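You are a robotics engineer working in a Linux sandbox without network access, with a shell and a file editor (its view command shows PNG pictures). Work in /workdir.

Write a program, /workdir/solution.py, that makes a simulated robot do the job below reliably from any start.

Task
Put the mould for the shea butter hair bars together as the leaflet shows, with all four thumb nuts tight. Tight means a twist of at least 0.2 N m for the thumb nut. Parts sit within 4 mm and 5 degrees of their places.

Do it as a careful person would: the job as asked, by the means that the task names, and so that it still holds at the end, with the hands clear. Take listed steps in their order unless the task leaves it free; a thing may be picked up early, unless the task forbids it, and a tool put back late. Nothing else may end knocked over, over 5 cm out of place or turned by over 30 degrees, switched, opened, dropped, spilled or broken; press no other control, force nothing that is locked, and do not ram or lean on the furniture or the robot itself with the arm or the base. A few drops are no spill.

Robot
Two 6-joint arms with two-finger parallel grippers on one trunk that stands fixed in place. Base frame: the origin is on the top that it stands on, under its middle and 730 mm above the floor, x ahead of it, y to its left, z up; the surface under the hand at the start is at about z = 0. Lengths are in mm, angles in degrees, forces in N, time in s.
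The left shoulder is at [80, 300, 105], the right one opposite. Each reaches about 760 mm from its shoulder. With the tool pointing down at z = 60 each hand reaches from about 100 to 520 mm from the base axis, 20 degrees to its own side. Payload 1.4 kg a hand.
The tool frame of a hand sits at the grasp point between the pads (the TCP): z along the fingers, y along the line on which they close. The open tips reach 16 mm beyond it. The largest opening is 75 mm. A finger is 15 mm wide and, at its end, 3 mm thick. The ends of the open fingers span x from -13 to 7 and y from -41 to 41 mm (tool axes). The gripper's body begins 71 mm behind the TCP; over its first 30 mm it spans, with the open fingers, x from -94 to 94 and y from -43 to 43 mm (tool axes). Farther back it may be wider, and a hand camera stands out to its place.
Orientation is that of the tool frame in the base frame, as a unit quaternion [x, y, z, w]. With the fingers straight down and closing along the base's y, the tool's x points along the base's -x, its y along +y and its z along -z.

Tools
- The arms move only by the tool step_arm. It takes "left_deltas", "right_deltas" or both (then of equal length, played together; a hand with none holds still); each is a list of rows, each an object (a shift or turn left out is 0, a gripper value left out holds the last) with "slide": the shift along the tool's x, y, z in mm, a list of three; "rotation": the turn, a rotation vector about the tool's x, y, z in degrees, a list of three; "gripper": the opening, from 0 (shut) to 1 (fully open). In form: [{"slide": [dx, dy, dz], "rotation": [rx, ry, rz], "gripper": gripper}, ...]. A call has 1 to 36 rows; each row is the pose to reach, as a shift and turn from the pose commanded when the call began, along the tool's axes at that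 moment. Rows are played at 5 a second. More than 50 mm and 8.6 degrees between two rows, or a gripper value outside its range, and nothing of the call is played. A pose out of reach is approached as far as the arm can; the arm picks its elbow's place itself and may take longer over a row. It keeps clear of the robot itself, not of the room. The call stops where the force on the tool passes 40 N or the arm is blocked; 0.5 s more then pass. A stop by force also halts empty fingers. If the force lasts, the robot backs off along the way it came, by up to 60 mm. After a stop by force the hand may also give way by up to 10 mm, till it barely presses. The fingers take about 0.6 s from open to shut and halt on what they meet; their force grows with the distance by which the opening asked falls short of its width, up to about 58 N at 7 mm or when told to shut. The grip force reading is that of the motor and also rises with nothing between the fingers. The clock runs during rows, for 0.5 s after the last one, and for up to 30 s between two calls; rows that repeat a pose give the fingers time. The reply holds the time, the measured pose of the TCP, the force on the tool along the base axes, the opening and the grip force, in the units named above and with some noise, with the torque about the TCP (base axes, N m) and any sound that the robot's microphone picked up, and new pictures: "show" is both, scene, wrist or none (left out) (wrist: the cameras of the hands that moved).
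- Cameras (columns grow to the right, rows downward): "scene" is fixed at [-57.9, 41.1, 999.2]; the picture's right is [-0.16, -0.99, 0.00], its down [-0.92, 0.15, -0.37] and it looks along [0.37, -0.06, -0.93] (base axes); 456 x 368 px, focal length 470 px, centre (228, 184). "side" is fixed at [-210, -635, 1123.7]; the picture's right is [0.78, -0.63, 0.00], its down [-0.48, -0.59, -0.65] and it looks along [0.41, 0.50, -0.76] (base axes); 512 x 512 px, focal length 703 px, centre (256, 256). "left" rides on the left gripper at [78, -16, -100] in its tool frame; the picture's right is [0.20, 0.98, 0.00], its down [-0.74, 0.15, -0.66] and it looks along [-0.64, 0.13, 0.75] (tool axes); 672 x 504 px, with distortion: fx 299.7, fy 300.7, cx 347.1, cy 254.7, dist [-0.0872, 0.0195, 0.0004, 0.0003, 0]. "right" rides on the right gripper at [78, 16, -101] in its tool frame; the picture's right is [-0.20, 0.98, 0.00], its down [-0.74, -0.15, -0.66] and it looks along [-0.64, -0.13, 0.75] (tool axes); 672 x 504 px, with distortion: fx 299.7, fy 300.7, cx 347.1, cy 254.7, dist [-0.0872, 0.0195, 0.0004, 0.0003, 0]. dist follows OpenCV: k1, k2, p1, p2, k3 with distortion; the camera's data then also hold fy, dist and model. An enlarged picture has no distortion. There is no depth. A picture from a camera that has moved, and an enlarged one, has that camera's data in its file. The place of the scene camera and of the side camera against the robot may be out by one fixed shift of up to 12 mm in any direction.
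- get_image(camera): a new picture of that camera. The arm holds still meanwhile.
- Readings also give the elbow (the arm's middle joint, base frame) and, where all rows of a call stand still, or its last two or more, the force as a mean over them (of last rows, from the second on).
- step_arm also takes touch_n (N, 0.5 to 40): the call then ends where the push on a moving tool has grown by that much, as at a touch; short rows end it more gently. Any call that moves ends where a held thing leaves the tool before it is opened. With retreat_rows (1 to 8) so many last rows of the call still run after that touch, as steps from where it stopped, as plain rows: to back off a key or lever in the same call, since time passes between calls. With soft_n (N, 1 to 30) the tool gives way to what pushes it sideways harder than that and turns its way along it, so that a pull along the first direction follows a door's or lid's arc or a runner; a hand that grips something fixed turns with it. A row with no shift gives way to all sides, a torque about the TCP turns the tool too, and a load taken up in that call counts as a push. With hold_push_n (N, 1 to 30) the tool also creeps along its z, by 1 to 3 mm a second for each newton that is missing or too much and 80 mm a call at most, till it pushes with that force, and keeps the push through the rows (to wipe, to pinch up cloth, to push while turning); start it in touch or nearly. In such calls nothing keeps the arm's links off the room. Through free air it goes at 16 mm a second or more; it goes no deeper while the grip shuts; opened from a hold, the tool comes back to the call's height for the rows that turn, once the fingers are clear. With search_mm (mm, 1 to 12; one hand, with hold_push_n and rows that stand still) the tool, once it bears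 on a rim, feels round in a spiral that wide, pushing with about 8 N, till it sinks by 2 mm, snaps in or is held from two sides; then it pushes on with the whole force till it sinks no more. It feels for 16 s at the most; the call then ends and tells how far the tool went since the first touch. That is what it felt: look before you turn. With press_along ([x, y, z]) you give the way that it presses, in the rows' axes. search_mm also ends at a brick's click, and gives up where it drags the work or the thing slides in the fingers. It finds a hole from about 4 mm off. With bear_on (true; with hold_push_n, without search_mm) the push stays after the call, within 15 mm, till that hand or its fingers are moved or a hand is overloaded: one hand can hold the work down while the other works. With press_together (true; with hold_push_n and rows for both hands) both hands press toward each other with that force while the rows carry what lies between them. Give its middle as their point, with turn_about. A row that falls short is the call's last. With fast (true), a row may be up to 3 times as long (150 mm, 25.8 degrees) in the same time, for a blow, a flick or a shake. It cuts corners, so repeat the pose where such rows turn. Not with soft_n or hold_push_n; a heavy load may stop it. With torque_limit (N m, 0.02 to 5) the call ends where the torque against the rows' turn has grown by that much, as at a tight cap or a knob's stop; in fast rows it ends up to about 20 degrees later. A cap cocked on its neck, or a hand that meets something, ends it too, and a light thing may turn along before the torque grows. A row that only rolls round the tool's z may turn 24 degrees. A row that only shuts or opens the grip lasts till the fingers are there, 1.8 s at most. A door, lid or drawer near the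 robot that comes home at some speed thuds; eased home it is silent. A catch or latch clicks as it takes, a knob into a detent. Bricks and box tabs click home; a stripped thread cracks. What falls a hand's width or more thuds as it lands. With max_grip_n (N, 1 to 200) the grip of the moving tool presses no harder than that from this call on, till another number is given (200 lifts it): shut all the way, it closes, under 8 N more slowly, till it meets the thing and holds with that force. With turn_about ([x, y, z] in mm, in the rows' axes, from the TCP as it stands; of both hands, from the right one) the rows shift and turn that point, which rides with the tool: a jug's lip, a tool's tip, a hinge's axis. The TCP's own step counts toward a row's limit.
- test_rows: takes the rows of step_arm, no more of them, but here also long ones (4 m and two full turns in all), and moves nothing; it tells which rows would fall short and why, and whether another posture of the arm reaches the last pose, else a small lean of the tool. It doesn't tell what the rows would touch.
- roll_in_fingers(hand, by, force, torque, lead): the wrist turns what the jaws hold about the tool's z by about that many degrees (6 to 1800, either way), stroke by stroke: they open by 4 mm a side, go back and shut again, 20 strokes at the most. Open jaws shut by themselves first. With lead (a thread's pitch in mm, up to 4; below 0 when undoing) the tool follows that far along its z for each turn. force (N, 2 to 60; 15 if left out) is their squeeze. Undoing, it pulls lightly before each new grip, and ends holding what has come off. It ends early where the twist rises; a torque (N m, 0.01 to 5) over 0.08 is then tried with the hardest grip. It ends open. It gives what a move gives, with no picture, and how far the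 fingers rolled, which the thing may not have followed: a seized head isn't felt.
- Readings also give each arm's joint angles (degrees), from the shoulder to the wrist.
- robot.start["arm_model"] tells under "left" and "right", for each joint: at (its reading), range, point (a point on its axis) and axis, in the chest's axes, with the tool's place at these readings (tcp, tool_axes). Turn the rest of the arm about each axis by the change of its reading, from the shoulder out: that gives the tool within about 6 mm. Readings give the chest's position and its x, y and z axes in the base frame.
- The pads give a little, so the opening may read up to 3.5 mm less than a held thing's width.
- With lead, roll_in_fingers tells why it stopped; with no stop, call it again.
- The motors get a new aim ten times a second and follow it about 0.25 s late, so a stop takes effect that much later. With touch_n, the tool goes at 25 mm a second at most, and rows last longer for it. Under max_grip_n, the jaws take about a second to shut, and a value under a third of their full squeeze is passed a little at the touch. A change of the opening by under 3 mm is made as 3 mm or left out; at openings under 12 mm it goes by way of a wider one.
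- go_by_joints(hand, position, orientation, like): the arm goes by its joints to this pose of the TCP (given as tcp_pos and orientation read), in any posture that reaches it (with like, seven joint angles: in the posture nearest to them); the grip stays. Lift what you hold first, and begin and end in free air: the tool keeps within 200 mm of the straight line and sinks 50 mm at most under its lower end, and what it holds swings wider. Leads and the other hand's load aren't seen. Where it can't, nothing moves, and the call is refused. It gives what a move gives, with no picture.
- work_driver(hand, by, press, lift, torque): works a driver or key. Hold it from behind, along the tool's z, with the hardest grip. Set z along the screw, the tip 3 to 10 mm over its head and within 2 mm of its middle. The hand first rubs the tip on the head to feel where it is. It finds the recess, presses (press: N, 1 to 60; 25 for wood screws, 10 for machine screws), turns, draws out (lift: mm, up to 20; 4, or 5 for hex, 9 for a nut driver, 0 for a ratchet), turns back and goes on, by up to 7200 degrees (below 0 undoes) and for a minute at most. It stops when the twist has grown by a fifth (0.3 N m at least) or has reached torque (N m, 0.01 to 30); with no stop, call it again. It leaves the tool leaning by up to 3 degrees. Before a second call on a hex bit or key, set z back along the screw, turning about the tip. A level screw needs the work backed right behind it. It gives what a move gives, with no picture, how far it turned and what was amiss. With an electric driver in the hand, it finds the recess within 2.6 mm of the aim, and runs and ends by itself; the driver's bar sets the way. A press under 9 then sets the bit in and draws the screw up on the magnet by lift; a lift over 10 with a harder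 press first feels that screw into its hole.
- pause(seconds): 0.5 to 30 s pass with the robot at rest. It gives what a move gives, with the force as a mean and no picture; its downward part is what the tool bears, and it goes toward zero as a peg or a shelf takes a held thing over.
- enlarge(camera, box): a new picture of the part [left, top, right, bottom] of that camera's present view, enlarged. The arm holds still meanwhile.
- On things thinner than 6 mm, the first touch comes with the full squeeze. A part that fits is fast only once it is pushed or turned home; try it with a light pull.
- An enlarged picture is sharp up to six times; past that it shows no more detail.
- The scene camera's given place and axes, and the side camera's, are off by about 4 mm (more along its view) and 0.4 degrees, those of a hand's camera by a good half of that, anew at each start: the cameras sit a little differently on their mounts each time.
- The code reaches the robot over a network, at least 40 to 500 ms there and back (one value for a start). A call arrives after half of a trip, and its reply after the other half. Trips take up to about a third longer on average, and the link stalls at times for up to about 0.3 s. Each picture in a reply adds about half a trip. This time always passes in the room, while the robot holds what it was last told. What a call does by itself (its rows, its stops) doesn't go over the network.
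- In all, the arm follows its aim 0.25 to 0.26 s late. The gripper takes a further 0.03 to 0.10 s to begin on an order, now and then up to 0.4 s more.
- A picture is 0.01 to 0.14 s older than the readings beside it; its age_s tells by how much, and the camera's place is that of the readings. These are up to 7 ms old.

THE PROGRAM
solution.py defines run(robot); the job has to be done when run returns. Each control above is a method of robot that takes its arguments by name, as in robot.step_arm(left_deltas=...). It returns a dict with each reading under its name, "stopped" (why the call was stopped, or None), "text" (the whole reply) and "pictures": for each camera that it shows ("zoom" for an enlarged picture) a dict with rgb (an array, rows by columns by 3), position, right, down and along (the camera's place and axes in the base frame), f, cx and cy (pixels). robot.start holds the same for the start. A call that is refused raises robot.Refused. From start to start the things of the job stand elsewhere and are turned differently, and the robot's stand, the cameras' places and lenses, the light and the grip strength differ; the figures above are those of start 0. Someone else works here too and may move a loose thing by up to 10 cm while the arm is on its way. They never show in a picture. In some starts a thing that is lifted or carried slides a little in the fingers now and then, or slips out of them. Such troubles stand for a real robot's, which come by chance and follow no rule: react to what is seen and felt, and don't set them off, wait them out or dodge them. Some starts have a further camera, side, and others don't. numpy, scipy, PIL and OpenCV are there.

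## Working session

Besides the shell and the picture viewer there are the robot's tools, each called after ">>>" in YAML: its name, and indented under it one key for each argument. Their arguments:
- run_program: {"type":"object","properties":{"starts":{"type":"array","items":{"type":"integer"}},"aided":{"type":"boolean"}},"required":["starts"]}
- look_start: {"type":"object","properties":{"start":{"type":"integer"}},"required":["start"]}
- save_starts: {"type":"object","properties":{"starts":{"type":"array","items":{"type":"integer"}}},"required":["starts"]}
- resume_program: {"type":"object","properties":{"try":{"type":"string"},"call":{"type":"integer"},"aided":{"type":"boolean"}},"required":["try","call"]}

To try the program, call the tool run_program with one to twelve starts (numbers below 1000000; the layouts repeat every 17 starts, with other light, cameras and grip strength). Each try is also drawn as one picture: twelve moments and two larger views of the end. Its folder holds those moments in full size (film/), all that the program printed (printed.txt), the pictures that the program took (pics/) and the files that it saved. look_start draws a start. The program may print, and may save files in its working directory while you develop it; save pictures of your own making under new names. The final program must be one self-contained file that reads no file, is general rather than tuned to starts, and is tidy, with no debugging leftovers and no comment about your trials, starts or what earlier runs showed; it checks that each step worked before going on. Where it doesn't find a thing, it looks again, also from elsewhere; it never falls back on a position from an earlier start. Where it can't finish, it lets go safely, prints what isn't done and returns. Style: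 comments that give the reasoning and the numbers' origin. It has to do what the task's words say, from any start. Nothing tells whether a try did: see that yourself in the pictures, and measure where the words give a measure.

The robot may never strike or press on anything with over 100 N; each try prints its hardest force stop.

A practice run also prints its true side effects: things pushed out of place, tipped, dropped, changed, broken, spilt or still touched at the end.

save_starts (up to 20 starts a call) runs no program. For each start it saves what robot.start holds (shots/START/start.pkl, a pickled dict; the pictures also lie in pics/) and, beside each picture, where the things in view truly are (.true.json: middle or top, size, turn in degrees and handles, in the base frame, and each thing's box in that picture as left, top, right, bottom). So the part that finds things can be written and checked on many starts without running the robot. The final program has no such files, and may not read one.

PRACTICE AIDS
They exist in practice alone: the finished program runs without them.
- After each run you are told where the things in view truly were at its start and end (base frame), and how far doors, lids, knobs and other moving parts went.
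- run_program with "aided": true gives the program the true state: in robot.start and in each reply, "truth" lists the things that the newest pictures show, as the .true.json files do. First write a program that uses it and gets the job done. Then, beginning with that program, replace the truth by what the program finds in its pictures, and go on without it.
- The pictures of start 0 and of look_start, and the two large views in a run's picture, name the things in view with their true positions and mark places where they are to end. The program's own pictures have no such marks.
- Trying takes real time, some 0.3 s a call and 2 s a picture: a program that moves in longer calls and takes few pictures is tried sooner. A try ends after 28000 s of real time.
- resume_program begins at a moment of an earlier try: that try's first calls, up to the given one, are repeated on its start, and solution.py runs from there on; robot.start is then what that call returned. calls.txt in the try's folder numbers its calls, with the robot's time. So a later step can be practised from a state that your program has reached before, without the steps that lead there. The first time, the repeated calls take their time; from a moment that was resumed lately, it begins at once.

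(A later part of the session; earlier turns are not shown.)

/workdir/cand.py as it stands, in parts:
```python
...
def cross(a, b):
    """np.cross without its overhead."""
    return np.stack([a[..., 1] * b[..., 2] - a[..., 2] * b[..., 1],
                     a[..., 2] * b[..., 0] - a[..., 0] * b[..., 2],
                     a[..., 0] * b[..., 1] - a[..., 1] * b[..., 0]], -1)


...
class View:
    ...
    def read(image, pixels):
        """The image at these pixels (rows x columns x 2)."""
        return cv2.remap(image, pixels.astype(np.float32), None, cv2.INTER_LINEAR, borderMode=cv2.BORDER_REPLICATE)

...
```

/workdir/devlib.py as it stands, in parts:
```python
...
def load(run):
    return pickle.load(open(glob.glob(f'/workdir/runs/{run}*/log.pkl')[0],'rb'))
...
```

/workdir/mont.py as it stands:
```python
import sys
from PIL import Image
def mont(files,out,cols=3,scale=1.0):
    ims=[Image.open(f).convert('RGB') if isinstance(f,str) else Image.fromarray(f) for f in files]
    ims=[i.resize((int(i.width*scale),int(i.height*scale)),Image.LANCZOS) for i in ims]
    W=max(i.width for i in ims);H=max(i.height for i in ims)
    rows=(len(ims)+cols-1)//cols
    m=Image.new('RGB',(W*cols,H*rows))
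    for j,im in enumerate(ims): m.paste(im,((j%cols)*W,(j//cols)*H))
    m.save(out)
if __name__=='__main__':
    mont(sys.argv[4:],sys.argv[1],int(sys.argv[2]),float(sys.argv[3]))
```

View /workdir/v/a.png

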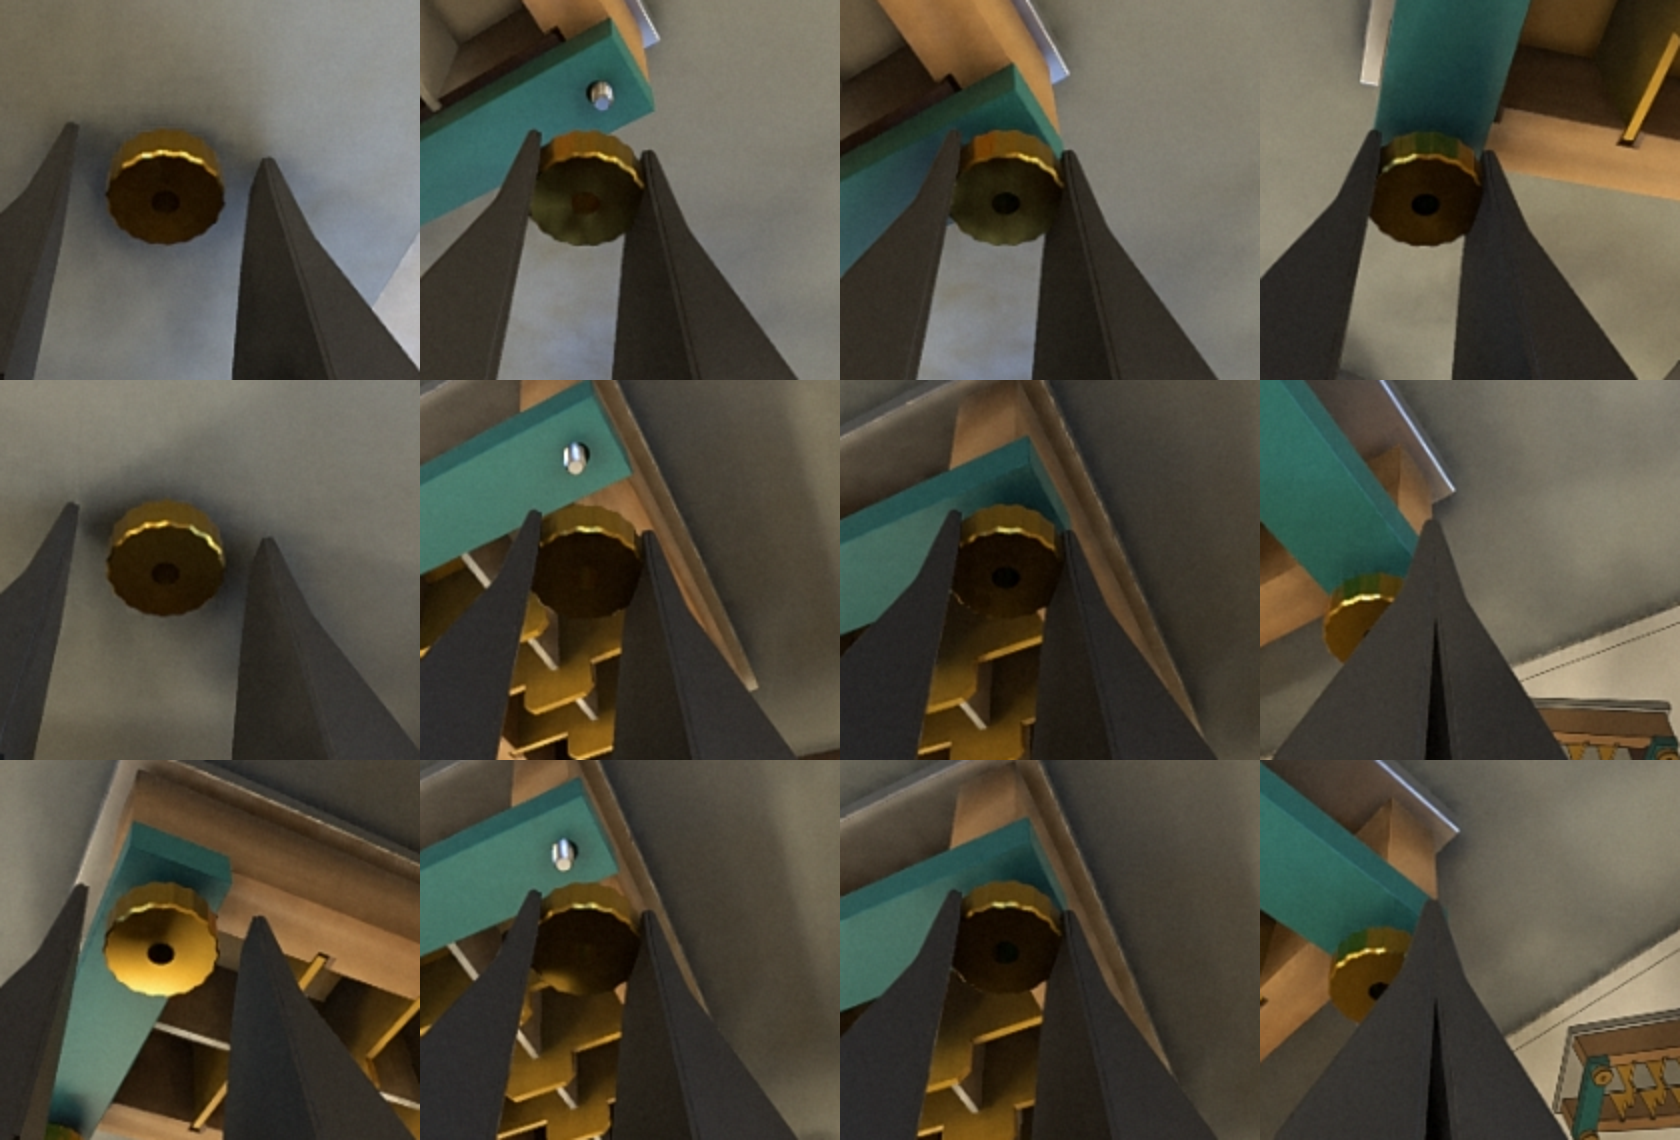

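```bash
cd /workdir; ls -d runs/020_* runs/021_* runs/023_* | tr '\n' ' '; echo; for d in runs/020_* runs/021_* runs/023_*; do n=${d##*start}; if [ $((n % 17)) = 8 ] || [ $((n % 17)) = 3 ] || [ $((n % 17)) = 14 ]; then echo "== $d"; ls $d | tr '\n' ' '; fi; done; cat dev_head.py | head -90; cat show.py | head -30
```

```text
runs/020_start200 runs/020_start201 runs/020_start202 runs/020_start203 runs/020_start204 runs/020_start205 runs/020_start206 runs/020_start207 runs/020_start208 runs/020_start209 runs/021_start210 runs/021_start211 runs/021_start212 runs/021_start213 runs/021_start214 runs/021_start215 runs/021_start216 runs/021_start217 runs/021_start218 runs/021_start220 runs/021_start225 runs/021_start226 runs/023_start0 runs/023_start1 runs/023_start10 runs/023_start11 runs/023_start12 runs/023_start13 runs/023_start14 runs/023_start2 runs/023_start4 runs/023_start5 runs/023_start7 runs/023_start9 
== runs/020_start201
calls.txt ck0004.pkl ck0038.pkl ck0071.pkl ck0105.pkl ck0124.pkl ck0155.pkl ck0186.pkl ck0213.pkl ck0246.pkl ck0280.pkl ck0318.pkl ck0353.pkl ck0405.pkl ck0520.pkl ck0618.pkl ck0730.pkl film film.png log.pkl log.txt o0010.jpg o0013.jpg o0015.jpg o0017.jpg o0019.jpg o0025.jpg o0025w.jpg o0028.jpg o0028w.jpg o0031.jpg o0031w.jpg o0034.jpg o0034w.jpg o0038.jpg o0038w.jpg o0039.jpg o0042.jpg o0044.jpg o0046.jpg o0052.jpg o0052w.jpg o0055.jpg o0055w.jpg o0058.jpg o0058w.jpg o0061.jpg o0061w.jpg o0064.jpg o0064w.jpg o0067.jpg o0067w.jpg o0071.jpg o0071w.jpg o0074.jpg o0076.jpg o0078.jpg o0080.jpg o0086.jpg o0086w.jpg o0089.jpg o0089w.jpg o0092.jpg o0092w.jpg o0095.jpg o0095w.jpg o0098.jpg o0098w.jpg o0101.jpg o0101w.jpg o0105.jpg o0105w.jpg o0106.jpg o0109.jpg o0111.jpg o0113.jpg o0118.jpg o0120.jpg o0124.jpg o0127.jpg o0129.jpg o0131.jpg o0133.jpg o0139.jpg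 o0139w.jpg o0142.jpg o0142w.jpg o0145.jpg o0145w.jpg o0148.jpg o0148w.jpg o0151.jpg o0151w.jpg o0155.jpg o0155w.jpg o0158.jpg o0160.jpg o0162.jpg o0164.jpg o0170.jpg o0170w.jpg o0173.jpg o0173w.jpg o0176.jpg o0176w.jpg o0179.jpg o0179w.jpg o0182.jpg o0182w.jpg o0186.jpg o0186w.jpg o0187.jpg o0190.jpg o0192.jpg o0194.jpg o0200.jpg o0200w.jpg o0203.jpg o0203w.jpg o0206.jpg o0206w.jpg o0209.jpg o0209w.jpg o0213.jpg o0213w.jpg o0214.jpg o0217.jpg o0219.jpg o0221.jpg o0227.jpg o0227w.jpg o0230.jpg o0230w.jpg o0233.jpg o0233w.jpg o0236.jpg o0236w.jpg o0239.jpg o0239w.jpg o0242.jpg o0242w.jpg o0246.jpg o0246w.jpg o0248.jpg o0251.jpg o0253.jpg o0255.jpg o0261.jpg o0261w.jpg o0264.jpg o0264w.jpg o0267.jpg o0267w.jpg o0270.jpg o0270w.jpg o0273.jpg o0273w.jpg o0276.jpg o0276w.jpg o0280.jpg o0280w.jpg o0284.jpg o0286.jpg o0288.jpg o0290.jpg o0296.jpg o0296w.jpg o0299.jpg o0299w.jpg o0302.jpg o0302w.jpg o0305.jpg o0305w.jpg o0308.jpg o0308w.jpg o0311.jpg o0311w.jpg o0314.jpg o0314w.jpg o0318.jpg o0318w.jpg o0320.jpg o0323.jpg o0325.jpg o0327.jpg o0334.jpg o0334w.jpg o0337.jpg o0337w.jpg o0340.jpg o0340w.jpg o0343.jpg o0343w.jpg o0346.jpg o0346w.jpg o0349.jpg o0349w.jpg o0353.jpg o0353w.jpg o0386.jpg o0390.jpg o0392.jpg o0394.jpg o0399.jpg o0401.jpg o0405.jpg o0407.jpg o0410.jpg o0412.jpg o0414.jpg o0420.jpg o0420w.jpg o0423.jpg o0423w.jpg o0426.jpg o0426w.jpg o0429.jpg o0429w.jpg o0432.jpg o0432w.jpg o0435.jpg o0435w.jpg o0439.jpg o0439w.jpg o0442.jpg o0442w.jpg o0446.jpg o0446w.jpg o0453.jpg o0453w.jpg o0460.jpg o0460w.jpg o0467.jpg o0467w.jpg o0474.jpg o0474w.jpg o0481.jpg o0481w.jpg o0488.jpg o0488w.jpg o0495.jpg o0495w.jpg o0502.jpg o0502w.jpg o0509.jpg o0509w.jpg o0520.jpg o0520w.jpg o0521.jpg o0523.jpg o0525.jpg o0527.jpg o0533.jpg o0533w.jpg o0536.jpg o0536w.jpg o0539.jpg o0539w.jpg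 o0543.jpg o0543w.jpg o0546.jpg o0546w.jpg o0550.jpg o0550w.jpg o0557.jpg o0557w.jpg o0564.jpg o0564w.jpg o0571.jpg o0571w.jpg o0578.jpg o0578w.jpg o0585.jpg o0585w.jpg o0592.jpg o0592w.jpg o0599.jpg o0599w.jpg o0607.jpg o0607w.jpg o0618.jpg o0618w.jpg o0619.jpg o0621.jpg o0623.jpg o0625.jpg o0627.jpg o0633.jpg o0633w.jpg o0636.jpg o0636w.jpg o0639.jpg o0639w.jpg o0642.jpg o0642w.jpg o0646.jpg o0646w.jpg o0649.jpg o0649w.jpg o0653.jpg o0653w.jpg o0660.jpg o0660w.jpg o0667.jpg o0667w.jpg o0674.jpg o0674w.jpg o0681.jpg o0681w.jpg o0688.jpg o0688w.jpg o0695.jpg o0695w.jpg o0702.jpg o0702w.jpg o0709.jpg o0709w.jpg o0716.jpg o0716w.jpg o0730.jpg o0730w.jpg o0732.jpg o0734.jpg o0736.jpg o0738.jpg o0744.jpg o0744w.jpg o0747.jpg o0747w.jpg o0750.jpg o0750w.jpg o0753.jpg o0753w.jpg o0757.jpg o0757w.jpg o0760.jpg o0760w.jpg o0764.jpg o0764w.jpg o0771.jpg o0771w.jpg o0778.jpg o0778w.jpg o0785.jpg o0785w.jpg o0792.jpg o0792w.jpg o0799.jpg o0799w.jpg o0806.jpg o0806w.jpg o0813.jpg o0813w.jpg o0820.jpg o0820w.jpg o0828.jpg o0828w.jpg o0840.jpg o0840w.jpg pics printed.txt solution.py start.pkl == runs/020_start207
calls.txt ck0004.pkl ck0041.pkl ck0074.pkl ck0103.pkl ck0142.pkl ck0169.pkl ck0200.pkl ck0228.pkl ck0262.pkl ck0296.pkl ck0327.pkl ck0447.pkl ck0547.pkl ck0658.pkl ck0677.pkl film film.png log.pkl log.txt o0010.jpg o0013.jpg o0015.jpg o0017.jpg o0019.jpg o0025.jpg o0025w.jpg o0028.jpg o0028w.jpg o0031.jpg o0031w.jpg o0034.jpg o0034w.jpg o0037.jpg o0037w.jpg o0041.jpg o0041w.jpg o0042.jpg o0045.jpg o0047.jpg o0049.jpg o0055.jpg o0055w.jpg o0058.jpg o0058w.jpg o0061.jpg o0061w.jpg o0064.jpg o0064w.jpg o0067.jpg o0067w.jpg o0070.jpg o0070w.jpg o0074.jpg o0074w.jpg o0078.jpg o0080.jpg o0082.jpg o0084.jpg o0090.jpg o0090w.jpg o0093.jpg o0093w.jpg o0096.jpg o0096w.jpg o0099.jpg o0099w.jpg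 o0103.jpg o0103w.jpg o0104.jpg o0107.jpg o0109.jpg o0111.jpg o0117.jpg o0117w.jpg o0120.jpg o0120w.jpg o0123.jpg o0123w.jpg o0126.jpg o0126w.jpg o0129.jpg o0129w.jpg o0132.jpg o0132w.jpg o0135.jpg o0135w.jpg o0138.jpg o0138w.jpg o0142.jpg o0142w.jpg o0143.jpg o0146.jpg o0148.jpg o0150.jpg o0156.jpg o0156w.jpg o0159.jpg o0159w.jpg o0162.jpg o0162w.jpg o0165.jpg o0165w.jpg o0169.jpg o0169w.jpg o0171.jpg o0174.jpg o0176.jpg o0178.jpg o0184.jpg o0184w.jpg o0187.jpg o0187w.jpg o0190.jpg o0190w.jpg o0193.jpg o0193w.jpg o0196.jpg o0196w.jpg o0200.jpg o0200w.jpg o0202.jpg o0205.jpg o0207.jpg o0209.jpg o0215.jpg o0215w.jpg o0218.jpg o0218w.jpg o0221.jpg o0221w.jpg o0224.jpg o0224w.jpg o0228.jpg o0228w.jpg o0230.jpg o0233.jpg o0235.jpg o0237.jpg o0243.jpg o0243w.jpg o0246.jpg o0246w.jpg o0249.jpg o0249w.jpg o0252.jpg o0252w.jpg o0255.jpg o0255w.jpg o0258.jpg o0258w.jpg o0262.jpg o0262w.jpg o0264.jpg o0267.jpg o0269.jpg o0271.jpg o0277.jpg o0277w.jpg o0280.jpg o0280w.jpg o0283.jpg o0283w.jpg o0286.jpg o0286w.jpg o0289.jpg o0289w.jpg o0292.jpg o0292w.jpg o0296.jpg o0296w.jpg o0299.jpg o0301.jpg o0303.jpg o0305.jpg o0311.jpg o0311w.jpg o0314.jpg o0314w.jpg o0317.jpg o0317w.jpg o0320.jpg o0320w.jpg o0323.jpg o0323w.jpg o0327.jpg o0327w.jpg o0328.jpg o0331.jpg o0333.jpg o0335.jpg o0341.jpg o0341w.jpg o0344.jpg o0344w.jpg o0347.jpg o0347w.jpg o0350.jpg o0350w.jpg o0353.jpg o0353w.jpg o0357.jpg o0357w.jpg o0360.jpg o0360w.jpg o0364.jpg o0364w.jpg o0371.jpg o0371w.jpg o0378.jpg o0378w.jpg o0385.jpg o0385w.jpg o0392.jpg o0392w.jpg o0399.jpg o0399w.jpg o0406.jpg o0406w.jpg o0413.jpg o0413w.jpg o0420.jpg o0420w.jpg o0428.jpg o0428w.jpg o0447.jpg o0447w.jpg o0449.jpg o0452.jpg o0454.jpg o0456.jpg o0463.jpg o0463w.jpg o0466.jpg o0466w.jpg o0469.jpg o0469w.jpg o0472.jpg o0472w.jpg o0476.jpg o0476w.jpg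 o0479.jpg o0479w.jpg o0483.jpg o0483w.jpg o0490.jpg o0490w.jpg o0497.jpg o0497w.jpg o0504.jpg o0504w.jpg o0511.jpg o0511w.jpg o0518.jpg o0518w.jpg o0525.jpg o0525w.jpg o0532.jpg o0532w.jpg o0540.jpg o0540w.jpg o0547.jpg o0547w.jpg o0548.jpg o0550.jpg o0552.jpg o0554.jpg o0560.jpg o0560w.jpg o0563.jpg o0563w.jpg o0566.jpg o0566w.jpg o0569.jpg o0569w.jpg o0573.jpg o0573w.jpg o0576.jpg o0576w.jpg o0580.jpg o0580w.jpg o0587.jpg o0587w.jpg o0594.jpg o0594w.jpg o0601.jpg o0601w.jpg o0608.jpg o0608w.jpg o0615.jpg o0615w.jpg o0622.jpg o0622w.jpg o0629.jpg o0629w.jpg o0636.jpg o0636w.jpg o0643.jpg o0643w.jpg o0658.jpg o0658w.jpg o0660.jpg o0662.jpg o0664.jpg o0666.jpg o0671.jpg o0673.jpg o0677.jpg o0680.jpg o0682.jpg o0684.jpg o0686.jpg o0692.jpg o0692w.jpg o0695.jpg o0695w.jpg o0698.jpg o0698w.jpg o0701.jpg o0701w.jpg o0704.jpg o0704w.jpg o0708.jpg o0708w.jpg o0715.jpg o0715w.jpg o0722.jpg o0722w.jpg o0729.jpg o0729w.jpg o0736.jpg o0736w.jpg o0743.jpg o0743w.jpg o0750.jpg o0750w.jpg o0757.jpg o0757w.jpg o0764.jpg o0764w.jpg o0771.jpg o0771w.jpg o0778.jpg o0778w.jpg o0785.jpg o0785w.jpg o0792.jpg o0792w.jpg o0799.jpg o0799w.jpg o0806.jpg o0806w.jpg o0813.jpg o0813w.jpg o0820.jpg o0820w.jpg o0827.jpg o0827w.jpg o0834.jpg o0834w.jpg o0841.jpg o0841w.jpg o0848.jpg o0848w.jpg o0855.jpg o0855w.jpg o0862.jpg o0862w.jpg o0869.jpg o0869w.jpg o0876.jpg o0876w.jpg o0887.jpg o0887w.jpg pics printed.txt solution.py start.pkl == runs/021_start212
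calls.txt ck0004.pkl ck0051.pkl ck0107.pkl ck0140.pkl ck0170.pkl ck0197.pkl ck0229.pkl ck0260.pkl ck0287.pkl ck0320.pkl ck0354.pkl ck0463.pkl ck0570.pkl ck0677.pkl film film.png log.pkl log.txt o0010.jpg o0013.jpg o0016.jpg o0018.jpg o0020.jpg o0026.jpg o0026w.jpg o0029.jpg o0029w.jpg o0032.jpg o0032w.jpg o0035.jpg o0035w.jpg o0038.jpg o0038w.jpg o0041.jpg o0041w.jpg o0044.jpg o0044w.jpg o0047.jpg o0047w.jpg o0051.jpg o0051w.jpg o0052.jpg o0055.jpg o0057.jpg o0059.jpg o0061.jpg o0067.jpg o0067w.jpg o0070.jpg o0070w.jpg o0073.jpg o0073w.jpg o0076.jpg o0076w.jpg o0079.jpg o0079w.jpg o0082.jpg o0082w.jpg o0085.jpg o0085w.jpg o0088.jpg o0088w.jpg o0091.jpg o0091w.jpg o0094.jpg o0094w.jpg o0097.jpg o0097w.jpg o0100.jpg o0100w.jpg o0103.jpg o0103w.jpg o0107.jpg o0107w.jpg o0110.jpg o0112.jpg o0114.jpg o0116.jpg o0118.jpg o0120.jpg o0127.jpg o0127w.jpg o0130.jpg o0130w.jpg o0133.jpg o0133w.jpg o0136.jpg o0136w.jpg o0140.jpg o0140w.jpg o0141.jpg o0144.jpg o0146.jpg o0148.jpg o0154.jpg o0154w.jpg o0157.jpg o0157w.jpg o0160.jpg o0160w.jpg o0163.jpg o0163w.jpg o0166.jpg o0166w.jpg o0170.jpg o0170w.jpg o0171.jpg o0174.jpg o0176.jpg o0178.jpg o0184.jpg o0184w.jpg o0187.jpg o0187w.jpg o0190.jpg o0190w.jpg o0193.jpg o0193w.jpg o0197.jpg o0197w.jpg o0200.jpg o0203.jpg o0205.jpg o0207.jpg o0213.jpg o0213w.jpg o0216.jpg o0216w.jpg o0219.jpg o0219w.jpg o0222.jpg o0222w.jpg o0225.jpg o0225w.jpg o0229.jpg o0229w.jpg o0231.jpg o0234.jpg o0236.jpg o0238.jpg o0244.jpg o0244w.jpg o0247.jpg o0247w.jpg o0250.jpg o0250w.jpg o0253.jpg o0253w.jpg o0256.jpg o0256w.jpg o0260.jpg o0260w.jpg o0261.jpg o0264.jpg o0266.jpg o0268.jpg o0274.jpg o0274w.jpg o0277.jpg o0277w.jpg o0280.jpg o0280w.jpg o0283.jpg o0283w.jpg o0287.jpg o0287w.jpg o0288.jpg o0291.jpg o0293.jpg o0295.jpg o0301.jpg o0301w.jpg o0304.jpg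 o0304w.jpg o0307.jpg o0307w.jpg o0310.jpg o0310w.jpg o0313.jpg o0313w.jpg o0316.jpg o0316w.jpg o0320.jpg o0320w.jpg o0323.jpg o0325.jpg o0327.jpg o0329.jpg o0335.jpg o0335w.jpg o0338.jpg o0338w.jpg o0341.jpg o0341w.jpg o0344.jpg o0344w.jpg o0347.jpg o0347w.jpg o0350.jpg o0350w.jpg o0354.jpg o0354w.jpg o0357.jpg o0359.jpg o0361.jpg o0363.jpg o0369.jpg o0369w.jpg o0372.jpg o0372w.jpg o0375.jpg o0375w.jpg o0378.jpg o0378w.jpg o0382.jpg o0382w.jpg o0385.jpg o0385w.jpg o0389.jpg o0389w.jpg o0396.jpg o0396w.jpg o0403.jpg o0403w.jpg o0410.jpg o0410w.jpg o0417.jpg o0417w.jpg o0424.jpg o0424w.jpg o0431.jpg o0431w.jpg o0438.jpg o0438w.jpg o0446.jpg o0446w.jpg o0463.jpg o0463w.jpg o0464.jpg o0466.jpg o0468.jpg o0470.jpg o0472.jpg o0478.jpg o0478w.jpg o0481.jpg o0481w.jpg o0484.jpg o0484w.jpg o0487.jpg o0487w.jpg o0491.jpg o0491w.jpg o0494.jpg o0494w.jpg o0498.jpg o0498w.jpg o0505.jpg o0505w.jpg o0512.jpg o0512w.jpg o0519.jpg o0519w.jpg o0526.jpg o0526w.jpg o0533.jpg o0533w.jpg o0540.jpg o0540w.jpg o0547.jpg o0547w.jpg o0554.jpg o0554w.jpg o0561.jpg o0561w.jpg o0570.jpg o0570w.jpg o0572.jpg o0574.jpg o0576.jpg o0578.jpg o0584.jpg o0584w.jpg o0587.jpg o0587w.jpg o0590.jpg o0590w.jpg o0594.jpg o0594w.jpg o0597.jpg o0597w.jpg o0601.jpg o0601w.jpg o0608.jpg o0608w.jpg o0615.jpg o0615w.jpg o0622.jpg o0622w.jpg o0629.jpg o0629w.jpg o0636.jpg o0636w.jpg o0643.jpg o0643w.jpg o0650.jpg o0650w.jpg o0657.jpg o0657w.jpg o0665.jpg o0665w.jpg o0677.jpg o0677w.jpg o0678.jpg o0680.jpg o0682.jpg o0684.jpg o0690.jpg o0690w.jpg o0693.jpg o0693w.jpg o0696.jpg o0696w.jpg o0699.jpg o0699w.jpg o0702.jpg o0702w.jpg o0706.jpg o0706w.jpg o0713.jpg o0713w.jpg o0720.jpg o0720w.jpg o0727.jpg o0727w.jpg o0734.jpg o0734w.jpg o0741.jpg o0741w.jpg o0748.jpg o0748w.jpg o0755.jpg o0755w.jpg o0762.jpg o0762w.jpg o0769.jpg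 o0769w.jpg o0776.jpg o0776w.jpg o0783.jpg o0783w.jpg o0790.jpg o0790w.jpg o0797.jpg o0797w.jpg o0804.jpg o0804w.jpg o0811.jpg o0811w.jpg o0818.jpg o0818w.jpg o0825.jpg o0825w.jpg o0832.jpg o0832w.jpg o0839.jpg o0839w.jpg o0846.jpg o0846w.jpg o0853.jpg o0853w.jpg o0860.jpg o0860w.jpg o0867.jpg o0867w.jpg o0874.jpg o0874w.jpg o0881.jpg o0881w.jpg o0888.jpg o0888w.jpg o0895.jpg o0895w.jpg o0902.jpg o0902w.jpg o0909.jpg o0909w.jpg o0916.jpg o0916w.jpg o0923.jpg o0923w.jpg o0930.jpg o0930w.jpg o0937.jpg o0937w.jpg o0944.jpg o0944w.jpg o0951.jpg o0951w.jpg o0959.jpg o0959w.jpg o0971.jpg o0971w.jpg pics printed.txt solution.py start.pkl == runs/021_start218
calls.txt ck0004.pkl ck0044.pkl ck0074.pkl ck0105.pkl ck0124.pkl ck0152.pkl ck0180.pkl ck0210.pkl ck0237.pkl ck0268.pkl ck0297.pkl ck0332.pkl ck0383.pkl ck0486.pkl ck0595.pkl ck0705.pkl film film.png log.pkl log.txt o0010.jpg o0013.jpg o0015.jpg o0017.jpg o0019.jpg o0025.jpg o0025w.jpg o0028.jpg o0028w.jpg o0031.jpg o0031w.jpg o0034.jpg o0034w.jpg o0037.jpg o0037w.jpg o0040.jpg o0040w.jpg o0044.jpg o0044w.jpg o0045.jpg o0048.jpg o0050.jpg o0052.jpg o0058.jpg o0058w.jpg o0061.jpg o0061w.jpg o0064.jpg o0064w.jpg o0067.jpg o0067w.jpg o0070.jpg o0070w.jpg o0074.jpg o0074w.jpg o0077.jpg o0079.jpg o0081.jpg o0083.jpg o0089.jpg o0089w.jpg o0092.jpg o0092w.jpg o0095.jpg o0095w.jpg o0098.jpg o0098w.jpg o0101.jpg o0101w.jpg o0105.jpg o0105w.jpg o0106.jpg o0109.jpg o0111.jpg o0113.jpg o0118.jpg o0120.jpg o0124.jpg o0127.jpg o0129.jpg o0131.jpg o0133.jpg o0139.jpg o0139w.jpg o0142.jpg o0142w.jpg o0145.jpg o0145w.jpg o0148.jpg o0148w.jpg o0152.jpg o0152w.jpg o0155.jpg o0157.jpg o0159.jpg o0161.jpg o0167.jpg o0167w.jpg o0170.jpg o0170w.jpg o0173.jpg o0173w.jpg o0176.jpg o0176w.jpg o0180.jpg o0180w.jpg o0181.jpg o0184.jpg o0186.jpg o0188.jpg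 o0194.jpg o0194w.jpg o0197.jpg o0197w.jpg o0200.jpg o0200w.jpg o0203.jpg o0203w.jpg o0206.jpg o0206w.jpg o0210.jpg o0210w.jpg o0211.jpg o0214.jpg o0216.jpg o0218.jpg o0224.jpg o0224w.jpg o0227.jpg o0227w.jpg o0230.jpg o0230w.jpg o0233.jpg o0233w.jpg o0237.jpg o0237w.jpg o0239.jpg o0242.jpg o0244.jpg o0246.jpg o0252.jpg o0252w.jpg o0255.jpg o0255w.jpg o0258.jpg o0258w.jpg o0261.jpg o0261w.jpg o0264.jpg o0264w.jpg o0268.jpg o0268w.jpg o0272.jpg o0274.jpg o0276.jpg o0278.jpg o0284.jpg o0284w.jpg o0287.jpg o0287w.jpg o0290.jpg o0290w.jpg o0293.jpg o0293w.jpg o0297.jpg o0297w.jpg o0299.jpg o0302.jpg o0304.jpg o0306.jpg o0313.jpg o0313w.jpg o0316.jpg o0316w.jpg o0319.jpg o0319w.jpg o0322.jpg o0322w.jpg o0325.jpg o0325w.jpg o0328.jpg o0328w.jpg o0332.jpg o0332w.jpg o0364.jpg o0368.jpg o0370.jpg o0372.jpg o0377.jpg o0379.jpg o0383.jpg o0385.jpg o0388.jpg o0390.jpg o0392.jpg o0398.jpg o0398w.jpg o0401.jpg o0401w.jpg o0404.jpg o0404w.jpg o0407.jpg o0407w.jpg o0410.jpg o0410w.jpg o0414.jpg o0414w.jpg o0417.jpg o0417w.jpg o0421.jpg o0421w.jpg o0428.jpg o0428w.jpg o0435.jpg o0435w.jpg o0442.jpg o0442w.jpg o0449.jpg o0449w.jpg o0456.jpg o0456w.jpg o0463.jpg o0463w.jpg o0470.jpg o0470w.jpg o0478.jpg o0478w.jpg o0486.jpg o0486w.jpg o0487.jpg o0489.jpg o0491.jpg o0493.jpg o0499.jpg o0499w.jpg o0502.jpg o0502w.jpg o0505.jpg o0505w.jpg o0508.jpg o0508w.jpg o0511.jpg o0511w.jpg o0515.jpg o0515w.jpg o0518.jpg o0518w.jpg o0522.jpg o0522w.jpg o0529.jpg o0529w.jpg o0536.jpg o0536w.jpg o0543.jpg o0543w.jpg o0550.jpg o0550w.jpg o0557.jpg o0557w.jpg o0564.jpg o0564w.jpg o0571.jpg o0571w.jpg o0578.jpg o0578w.jpg o0584.jpg o0584w.jpg o0595.jpg o0595w.jpg o0596.jpg o0598.jpg o0600.jpg o0602.jpg o0608.jpg o0608w.jpg o0611.jpg o0611w.jpg o0614.jpg o0614w.jpg o0618.jpg o0618w.jpg o0621.jpg o0621w.jpg o0625.jpg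 o0625w.jpg o0632.jpg o0632w.jpg o0639.jpg o0639w.jpg o0646.jpg o0646w.jpg o0653.jpg o0653w.jpg o0660.jpg o0660w.jpg o0667.jpg o0667w.jpg o0674.jpg o0674w.jpg o0681.jpg o0681w.jpg o0689.jpg o0689w.jpg o0705.jpg o0705w.jpg o0708.jpg o0710.jpg o0712.jpg o0714.jpg o0720.jpg o0720w.jpg o0723.jpg o0723w.jpg o0726.jpg o0726w.jpg o0729.jpg o0729w.jpg o0733.jpg o0733w.jpg o0736.jpg o0736w.jpg o0740.jpg o0740w.jpg o0747.jpg o0747w.jpg o0754.jpg o0754w.jpg o0761.jpg o0761w.jpg o0768.jpg o0768w.jpg o0775.jpg o0775w.jpg o0782.jpg o0782w.jpg o0789.jpg o0789w.jpg o0796.jpg o0796w.jpg o0804.jpg o0804w.jpg o0815.jpg o0815w.jpg pics printed.txt solution.py start.pkl == runs/023_start14
calls.txt ck0045.pkl ck0084.pkl ck0129.pkl ck0152.pkl ck0164.pkl ck0173.pkl ck0186.pkl ck0194.pkl ck0199.pkl ck0207.pkl ck0223.pkl ck0232.pkl ck0254.pkl ck0269.pkl ck0295.pkl ck0303.pkl ck0323.pkl film film.png log.pkl log.txt o0010.jpg o0081.jpg o0083.jpg o0115.jpg o0118.jpg o0120.jpg o0122.jpg o0130.jpg o0134.jpg o0136.jpg o0138.jpg o0139.jpg o0147.jpg o0151.jpg o0152.jpg o0154.jpg o0156.jpg o0158.jpg o0160.jpg o0162.jpg o0164.jpg o0167.jpg o0169.jpg o0171.jpg o0173.jpg o0176.jpg o0178.jpg o0180.jpg o0182.jpg o0184.jpg o0186.jpg o0189.jpg o0191.jpg o0193.jpg o0195.jpg o0197.jpg o0199.jpg o0199a.jpg o0202.jpg o0203.jpg o0206.jpg o0207.jpg o0210.jpg o0212.jpg o0214.jpg o0216.jpg o0224.jpg o0228.jpg o0229.jpg o0231.jpg o0232.jpg o0235.jpg o0237.jpg o0239.jpg o0241.jpg o0246.jpg o0248.jpg o0252.jpg o0256.jpg o0258.jpg o0260.jpg o0262.jpg o0270.jpg o0275.jpg o0276.jpg o0279.jpg o0280.jpg o0283.jpg o0284.jpg o0287.jpg o0288.jpg o0291.jpg o0292.jpg o0294.jpg o0295.jpg o0297.jpg o0299.jpg o0301.jpg o0305.jpg o0307.jpg o0309.jpg o0310.jpg o0312.jpg o0313.jpg o0315.jpg o0316.jpg o0318.jpg o0320.jpg o0326.jpg o0328.jpg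 o0332.jpg pics printed.txt solution.py start.pkl import gc, pickle, os, time, sys, traceback, io
LOG=[]; DEV={'calls':0,'t':0,'f':None,'on':False,'replies':[],'t0':time.time(),'limit':7000}
np.set_printoptions(precision=1,suppress=True,linewidth=200)
class Rec:
    def __init__(s,robot): s.robot=robot; s.start=robot.start; s.Refused=robot.Refused
    def __getattr__(s,name):
        f=getattr(s.robot,name)
        def call(**k):
            if time.time()-DEV['t0']>DEV['limit']: print('WALL LIMIT'); raise SystemExit
            r=f(**k); DEV['calls']+=1; DEV['t']=r.get('time_s',DEV['t'])
            if name in('get_image','enlarge'):
                for p in r['pictures'].values(): p['ordinal']=sum(x[0] in('get_image','enlarge') for x in DEV['replies'])
            DEV['replies'].append((name,k,{a:b for a,b in r.items() if a!='pictures'}))
            if r.get('stopped') or 'sound' in r['text'] or 'heard' in r['text'] or name not in('step_arm','get_image','enlarge','go_by_joints'): TRACE('say',name+' -> '+' | '.join(l for l in r['text'].split('\n') if not l.startswith(('left_','right_','chest','time_s'))))
            return r
        return call
class Pk(pickle.Pickler):
    def persistent_id(s,o):
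        if isinstance(o,Rec): return ('robot',)
        if isinstance(o,Shape): return ('shape',[k for k,v in SHAPES.items() if v is o][0])
        if isinstance(o,type) and globals().get(o.__name__) is o and o.__module__==Rec.__module__: return ('class',o.__name__)
def dump(o,name):
    with open(name,'wb') as f: Pk(f).dump(o)
def undump(name,robot=None):
    class U(pickle.Unpickler):
        def persistent_load(s,p): return robot if p[0]=='robot' else SHAPES[p[1]] if p[0]=='shape' else globals()[p[1]]
    return U(open(name,'rb')).load()
def TRACE(tag,*a):
    if not DEV['on']:
        LOG.append((tag,)+a); return
    if DEV['f'] is None: DEV['f']=open('log.txt','w')
    if tag=='say': print('%4d %6.1f'%(DEV['calls'],DEV['t']),*a,file=DEV['f'],flush=True)
    elif tag=='view':
        gc.collect(); b,v,name=a; im=v.rgb.copy(); m=getattr(v,'marks',None)
        if name in('find','refind'):
            th=b.world.present(); keep=[(t.count,t.match,t.fill) for t in th]; judge(b.world,v,th); m=v.marks
            for t,k in zip(th,keep): t.count,t.match,t.fill=k
        if name in('watch','own'): DEV.setdefault('keep',[]).append((DEV['calls'],name,v.ordinal,v.focal,v.centre,v.dist,v.camera.pose(),[(t.kind,t.pose(),t.match) for t in v.all],[(a.name,a.q.copy(),a.tool.local.copy(),a.opening) for a in b.arms],~b.world.arms[0].hides(v.camera,m.where) if 0 else None))
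        if m is not None:
            for u,f in zip(m.pixels[m.on_edge],m.found[m.on_edge]): cv2.circle(im,(int(u[0]*16),int(u[1]*16)),12,(0,255,0) if f>.5 else (255,0,0),-1,cv2.LINE_AA,4)
        cv2.imwrite('o%04d%s.jpg'%(DEV['calls'],name[0] if name in('watch','again','refind') else ''),im[...,::-1],[cv2.IMWRITE_JPEG_QUALITY,88])
        TRACE('say','  view',name,' '.join('%s%d/%d/%d'%(t.kind[:2],t.count,100*t.match,100*t.fill) for t in b.world.present() if t.count and (t in m.things or t in getattr(v,'all',()))))
    elif tag=='checkpoint':
        ov=a[0].overview; 
        if ov is not None: ov.kept={}; ov.marks=None; sm=ov.smooth; ov.smooth=None
        for arm in a[0].arms: arm.first_view.smooth=None; arm.first_view.rgb=None
        if ov is not None: ov.smooth=sm
    elif tag in('move','follow'):
        s=a[0]; LOG.append((tag,s.name,DEV['calls'],s.reading.copy(),s.aim.copy(),s.q.copy(),s.reply[s.name+'_contact_force'],s.reply[s.name+'_moment'])+a[1:])
def restore_job(name,robot=None):
    j=undump(name,robot)
    if j.overview is not None: j.overview.smooth=cv2.GaussianBlur(j.overview.rgb.astype(np.float32),(0,0),0.7)
    return j
def save(): pickle.dump((LOG,DEV['replies'],DEV.get('keep')),open('log.pkl','wb'))
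def dev_run(robot,body):
    DEV['on']=True; pickle.dump({k:v for k,v in robot.start.items() if k!='pictures'},open('start.pkl','wb'))
    try: body(Rec(robot))
    except SystemExit: print('exit')
    except Exception: print(traceback.format_exc()[-600:]); TRACE('say',traceback.format_exc())
    finally: save(); print('calls',DEV['calls'],'time',DEV['t'],'cpu %.0f'%time.process_time())
import pickle,sys,glob
from mont import mont
import cv2,numpy as np
L=pickle.load(open(glob.glob(f'runs/{sys.argv[1]}*/log.pkl')[0],'rb'))
P=[x for x in L if 'pic' in x]
if len(sys.argv)==2:
    print([(i,x['tag'],x['cam'][0]+('z' if x['box'] else '')) for i,x in enumerate(P)])
else:
    ims=[]
    for i in sys.argv[5:]:
        im=P[int(i)]['pic']['rgb'].copy(); cv2.putText(im,i+' '+P[int(i)]['tag'],(5,20),0,0.6,(255,255,255),1); ims.append(im)
    mont(ims,sys.argv[2],int(sys.argv[3]),float(sys.argv[4]))
```

```bash
cd /workdir; cat > an14.py <<'E'
import pickle,glob,numpy as np,re
np.set_printoptions(precision=1,suppress=True,linewidth=200)
rows=[]
for d in sorted(glob.glob('runs/02[01]_*')):
    LOG,R,_=pickle.load(open(d+'/log.pkl','rb'))
    lines=open(d+'/log.txt').read().split('\n')
    for l in lines:
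        if ' turned [' in l:
            c=int(l.split()[0]); k=c-1
            while R[k][0]!='step_arm': k-=1
            k0=k-1
            while R[k0][0]!='step_arm': k0-=1
            a='left' if 'left_deltas' in R[k][1] else 'right'; r=R[k][2]; r0=R[k0][2]
            p=np.array(r[a+'_tcp_pos']); foot=np.array([80,300 if a=='left' else -300]); out=(p[:2]-foot); reach=np.linalg.norm(out); out/=reach
            F=np.array(r[a+'_contact_force']); F0=np.array(r0[a+'_contact_force']); 
            rows.append((reach,'%s %s n=%d rows=%d reach %.0f Fout %.1f Fside %.1f Fz %.1f | before %.1f %.1f w %.1f f %.0f q %s %s'%(d[-3:],a[0],int(d[-3:])%17,len(R[k][1][a+'_deltas']),reach,F[:2]@out,np.cross(out,F[:2]),F[2],F0[:2]@out,F0[2],r[a+'_width'],r[a+'_finger_force'],np.array(r0[a+'_joint angles'])[[1,3,4,5,6]].round(),l[l.index('turned')+7:][:60])))
rows.sort(reverse=True)
for r in rows[:18]+rows[40:44]: print(r[1])
print(len(rows))
E
OMP_NUM_THREADS=1 python3 an14.py 2>&1 | cut -c1-230; sed -n 1,95p src/e_arm.py | grep -n "low\|high\|REAL\|trail\|TRAIL" | cut -c1-200; python3 - <<'E'
import pickle
s=pickle.load(open('/workdir/shots/0/start.pkl','rb')); print([(j['range']) for j in s['arm_model']['left']['joints']] if 'joints' in s['arm_model']['left'] else s['arm_model']['left'].keys())
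E
```

```text
/workdir/an14.py:16: DeprecationWarning: Arrays of 2-dimensional vectors are deprecated. Use arrays of 3-dimensional vectors instead. (deprecated in NumPy 2.0)
  rows.append((reach,'%s %s n=%d rows=%d reach %.0f Fout %.1f Fside %.1f Fz %.1f | before %.1f %.1f w %.1f f %.0f q %s %s'%(d[-3:],a[0],int(d[-3:])%17,len(R[k][1][a+'_deltas']),reach,F[:2]@out,np.cross(out,F[:2]),F[2],F0[:2]@out,F
212 l n=8 rows=11 reach 426 Fout -3.7 Fside 0.2 Fz -1.1 | before -2.3 0.2 w 24.2 f 51 q [ 40.  56.  81.  87. -69.] [-0.6 -0.   6. ] lag [ 0.   0.8 -0.2  0.2 -0.4 -0.9]
202 l n=15 rows=6 reach 423 Fout 0.5 Fside 0.1 Fz 1.8 | before 8.4 4.4 w 24.1 f 56 q [ 28.  73.  71.  90. -89.] [ 0.5 -0.4  5.1] lag [ 0.1  0.6  0.1 -0.1  0.5 -0.8]
218 r n=14 rows=6 reach 401 Fout -0.9 Fside 0.5 Fz 0.1 | before 7.2 3.5 w 24.1 f 53 q [28. 74. 74. 92. 91.] [ 0.5 -0.2  5.6] lag [ 0.1  0.3  0.4 -0.1 -0.   0.8]
201 r n=14 rows=7 reach 401 Fout 2.5 Fside -0.2 Fz 2.7 | before 7.7 3.8 w 25.3 f 53 q [29. 75. 73. 89. 88.] [0.9 0.  5.4] lag [-0.1  0.4  0.5 -0.3 -0.1  1.2]
207 r n=3 rows=18 reach 394 Fout 3.0 Fside -0.5 Fz 3.7 | before -1.3 -0.7 w 24.2 f 53 q [38. 59. 81. 91. 35.] [ 0.5 -0.3  6. ] lag [ 0.1  0.2  0.9 -0.8 -0.2  1.6]
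211 l n=7 rows=6 reach 389 Fout -1.1 Fside -0.1 Fz 0.4 | before 6.9 2.9 w 24.0 f 60 q [ 25.  79.  72.  89. -89.] [0.4 0.1 5.6] lag [ 0.2  0.8 -0.   0.2  0.1 -0.7]
212 l n=8 rows=7 reach 367 Fout 1.3 Fside 0.2 Fz 2.3 | before 6.3 4.2 w 24.2 f 51 q [ 19.  87.  70.  87. -88.] [ 1.2 -0.   5.5] lag [ 0.   0.4  0.7 -0.2  0.  -1.8]
202 r n=15 rows=7 reach 366 Fout 1.2 Fside 0.0 Fz 2.2 | before 4.4 3.3 w 24.1 f 56 q [21. 86. 70. 90. 87.] [1.2 0.3 5.4] lag [-0.   0.3  0.5 -0.2  0.2  1.6]
215 r n=11 rows=7 reach 365 Fout 0.7 Fside -0.5 Fz 2.5 | before 4.5 2.1 w 25.2 f 54 q [22. 85. 71. 89. 87.] [-0.6 -0.1  5.8] lag [-0.   0.2  0.8 -0.7  0.1  1.5]
207 l n=3 rows=6 reach 361 Fout -0.4 Fside -0.5 Fz 2.2 | before 4.6 2.9 w 25.7 f 53 q [ 20.  86.  72.  86. -88.] [-0.1 -0.5  5.4] lag [-0.   0.7  0.2 -0.2  0.1 -1.1]
218 l n=14 rows=7 reach 359 Fout -0.4 Fside 0.3 Fz 1.7 | before 5.5 2.5 w 25.8 f 54 q [ 18.  90.  69.  87. -88.] [ 0.5 -0.4  5.1] lag [-0.2  0.4  0.5 -0.2 -0.4 -1.6]
201 l n=14 rows=6 reach 359 Fout -0.5 Fside 0.4 Fz 0.9 | before 6.6 3.9 w 25.8 f 53 q [ 18.  88.  71.  86. -89.] [ 0.8 -0.   5.4] lag [ 0.1  0.4  0.5 -0.5  0.  -1.1]
204 l n=0 rows=6 reach 358 Fout -0.9 Fside 0.5 Fz 0.1 | before 5.7 2.7 w 25.4 f 58 q [ 23.  83.  74.  89. -88.] [0.1 0.1 5.6] lag [-0.1  0.7  0.1 -0.   0.1 -1.1]
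210 l n=6 rows=7 reach 357 Fout 0.7 Fside -0.2 Fz 0.4 | before 6.8 2.3 w 24.0 f 58 q [ 24.  82.  75.  89. -88.] [ 0.2 -0.2  5.4] lag [-0.2  0.2  0.6 -0.4 -0.3 -1.9]
226 l n=5 rows=7 reach 357 Fout 0.5 Fside 0.8 Fz 2.5 | before 5.8 3.3 w 25.7 f 56 q [ 19.  88.  70.  88. -87.] [-0.1  0.4  5.6] lag [-0.   0.2  0.9 -0.9 -0.1 -1.7]
214 l n=10 rows=7 reach 357 Fout 0.1 Fside -0.2 Fz 1.7 | before 4.9 2.2 w 25.4 f 58 q [ 20.  87.  71.  87. -87.] [-0.  -0.3  5.5] lag [-0.1  0.4  0.6 -0.7 -0.2 -1.4]
209 l n=5 rows=7 reach 357 Fout 1.2 Fside 0.2 Fz 4.4 | before 8.2 2.7 w 24.1 f 56 q [ 19.  88.  70.  87. -88.] [ 0.6 -0.3  5.7] lag [ 0.1  0.3  0.7 -0.4  0.2 -1.3]
216 l n=12 rows=7 reach 354 Fout 1.1 Fside -0.3 Fz 2.9 | before 3.8 2.9 w 25.8 f 57 q [ 19.  88.  70.  92. -86.] [-0.  -0.   5.5] lag [-0.   0.3  0.7 -0.5 -0.1 -1.6]
213 l n=9 rows=7 reach 289 Fout -0.5 Fside -0.4 Fz 3.6 | before 4.0 2.7 w 24.2 f 51 q [ 10. 100.  72.  90. -85.] [0.3 0.1 5.7] lag [ 0.1  0.4  0.6 -0.7 -0.2 -0.8]
220 l n=16 rows=7 reach 288 Fout -2.9 Fside -0.4 Fz 1.9 | before 4.2 3.7 w 24.1 f 57 q [  9. 102.  71.  90. -86.] [ 0.4 -0.2  5.4] lag [-0.1  0.3  0.7 -0.7 -0.  -1. ]
200 l n=13 rows=7 reach 288 Fout 1.6 Fside -1.2 Fz 2.9 | before 6.1 3.4 w 24.1 f 51 q [  7. 103.  69.  88. -87.] [ 0.5 -0.6  5.3] lag [-0.   0.2  0.8 -0.4  0.2 -1.7]
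217 l n=13 rows=7 reach 288 Fout -1.7 Fside 0.7 Fz 1.9 | before 4.4 3.4 w 24.1 f 51 q [  7. 104.  68.  89. -86.] [0.3 0.  5.5] lag [ 0.1  0.6  0.5 -0.4 -0.1 -0.7]
88
17:        low, high, thick = [np.interp(-z, -FINGER[:, 0], FINGER[:, i]) for i in (1, 2, 3)]
18:        balls += [(x, thick / 2, z, thick / 2) for x in np.linspace(low + thick / 2, high - thick / 2, 4 + (z < -50))]
24:    levels = [[(x, side * y, z + 1.5 * (z > 0)) for x in (low - 1.5, high + 1.5) for y in (-1, thick + 1.5)]
25:              for z, low, high, thick in FINGER]
52:# A moving joint trails its aim by a friction band that widens with the load; apart from that it hangs off its aim
54:TRAIL = np.array([[0.7, 0, 0, 0], [0.45, 1.05, 0, 0], [0.5, 0.7, 0, 0], [1.25, 0.3, 0, 0], [1.15, 0.3, 0, 0], [1.05, 0, 0, 0]])
65:        self.trail, self.trail_doubt = TRAIL.copy(), np.tile(np.diag([0.3, 0.3, 0.3, 0.3]) ** 2, (6, 1, 1))
88:        q = np.array(reply[self.name + "_joint angles"])[Kinematics.REAL]
dict_keys(['at', 'range', 'point', 'axis', 'slides', 'tcp', 'tool_axes'])
```

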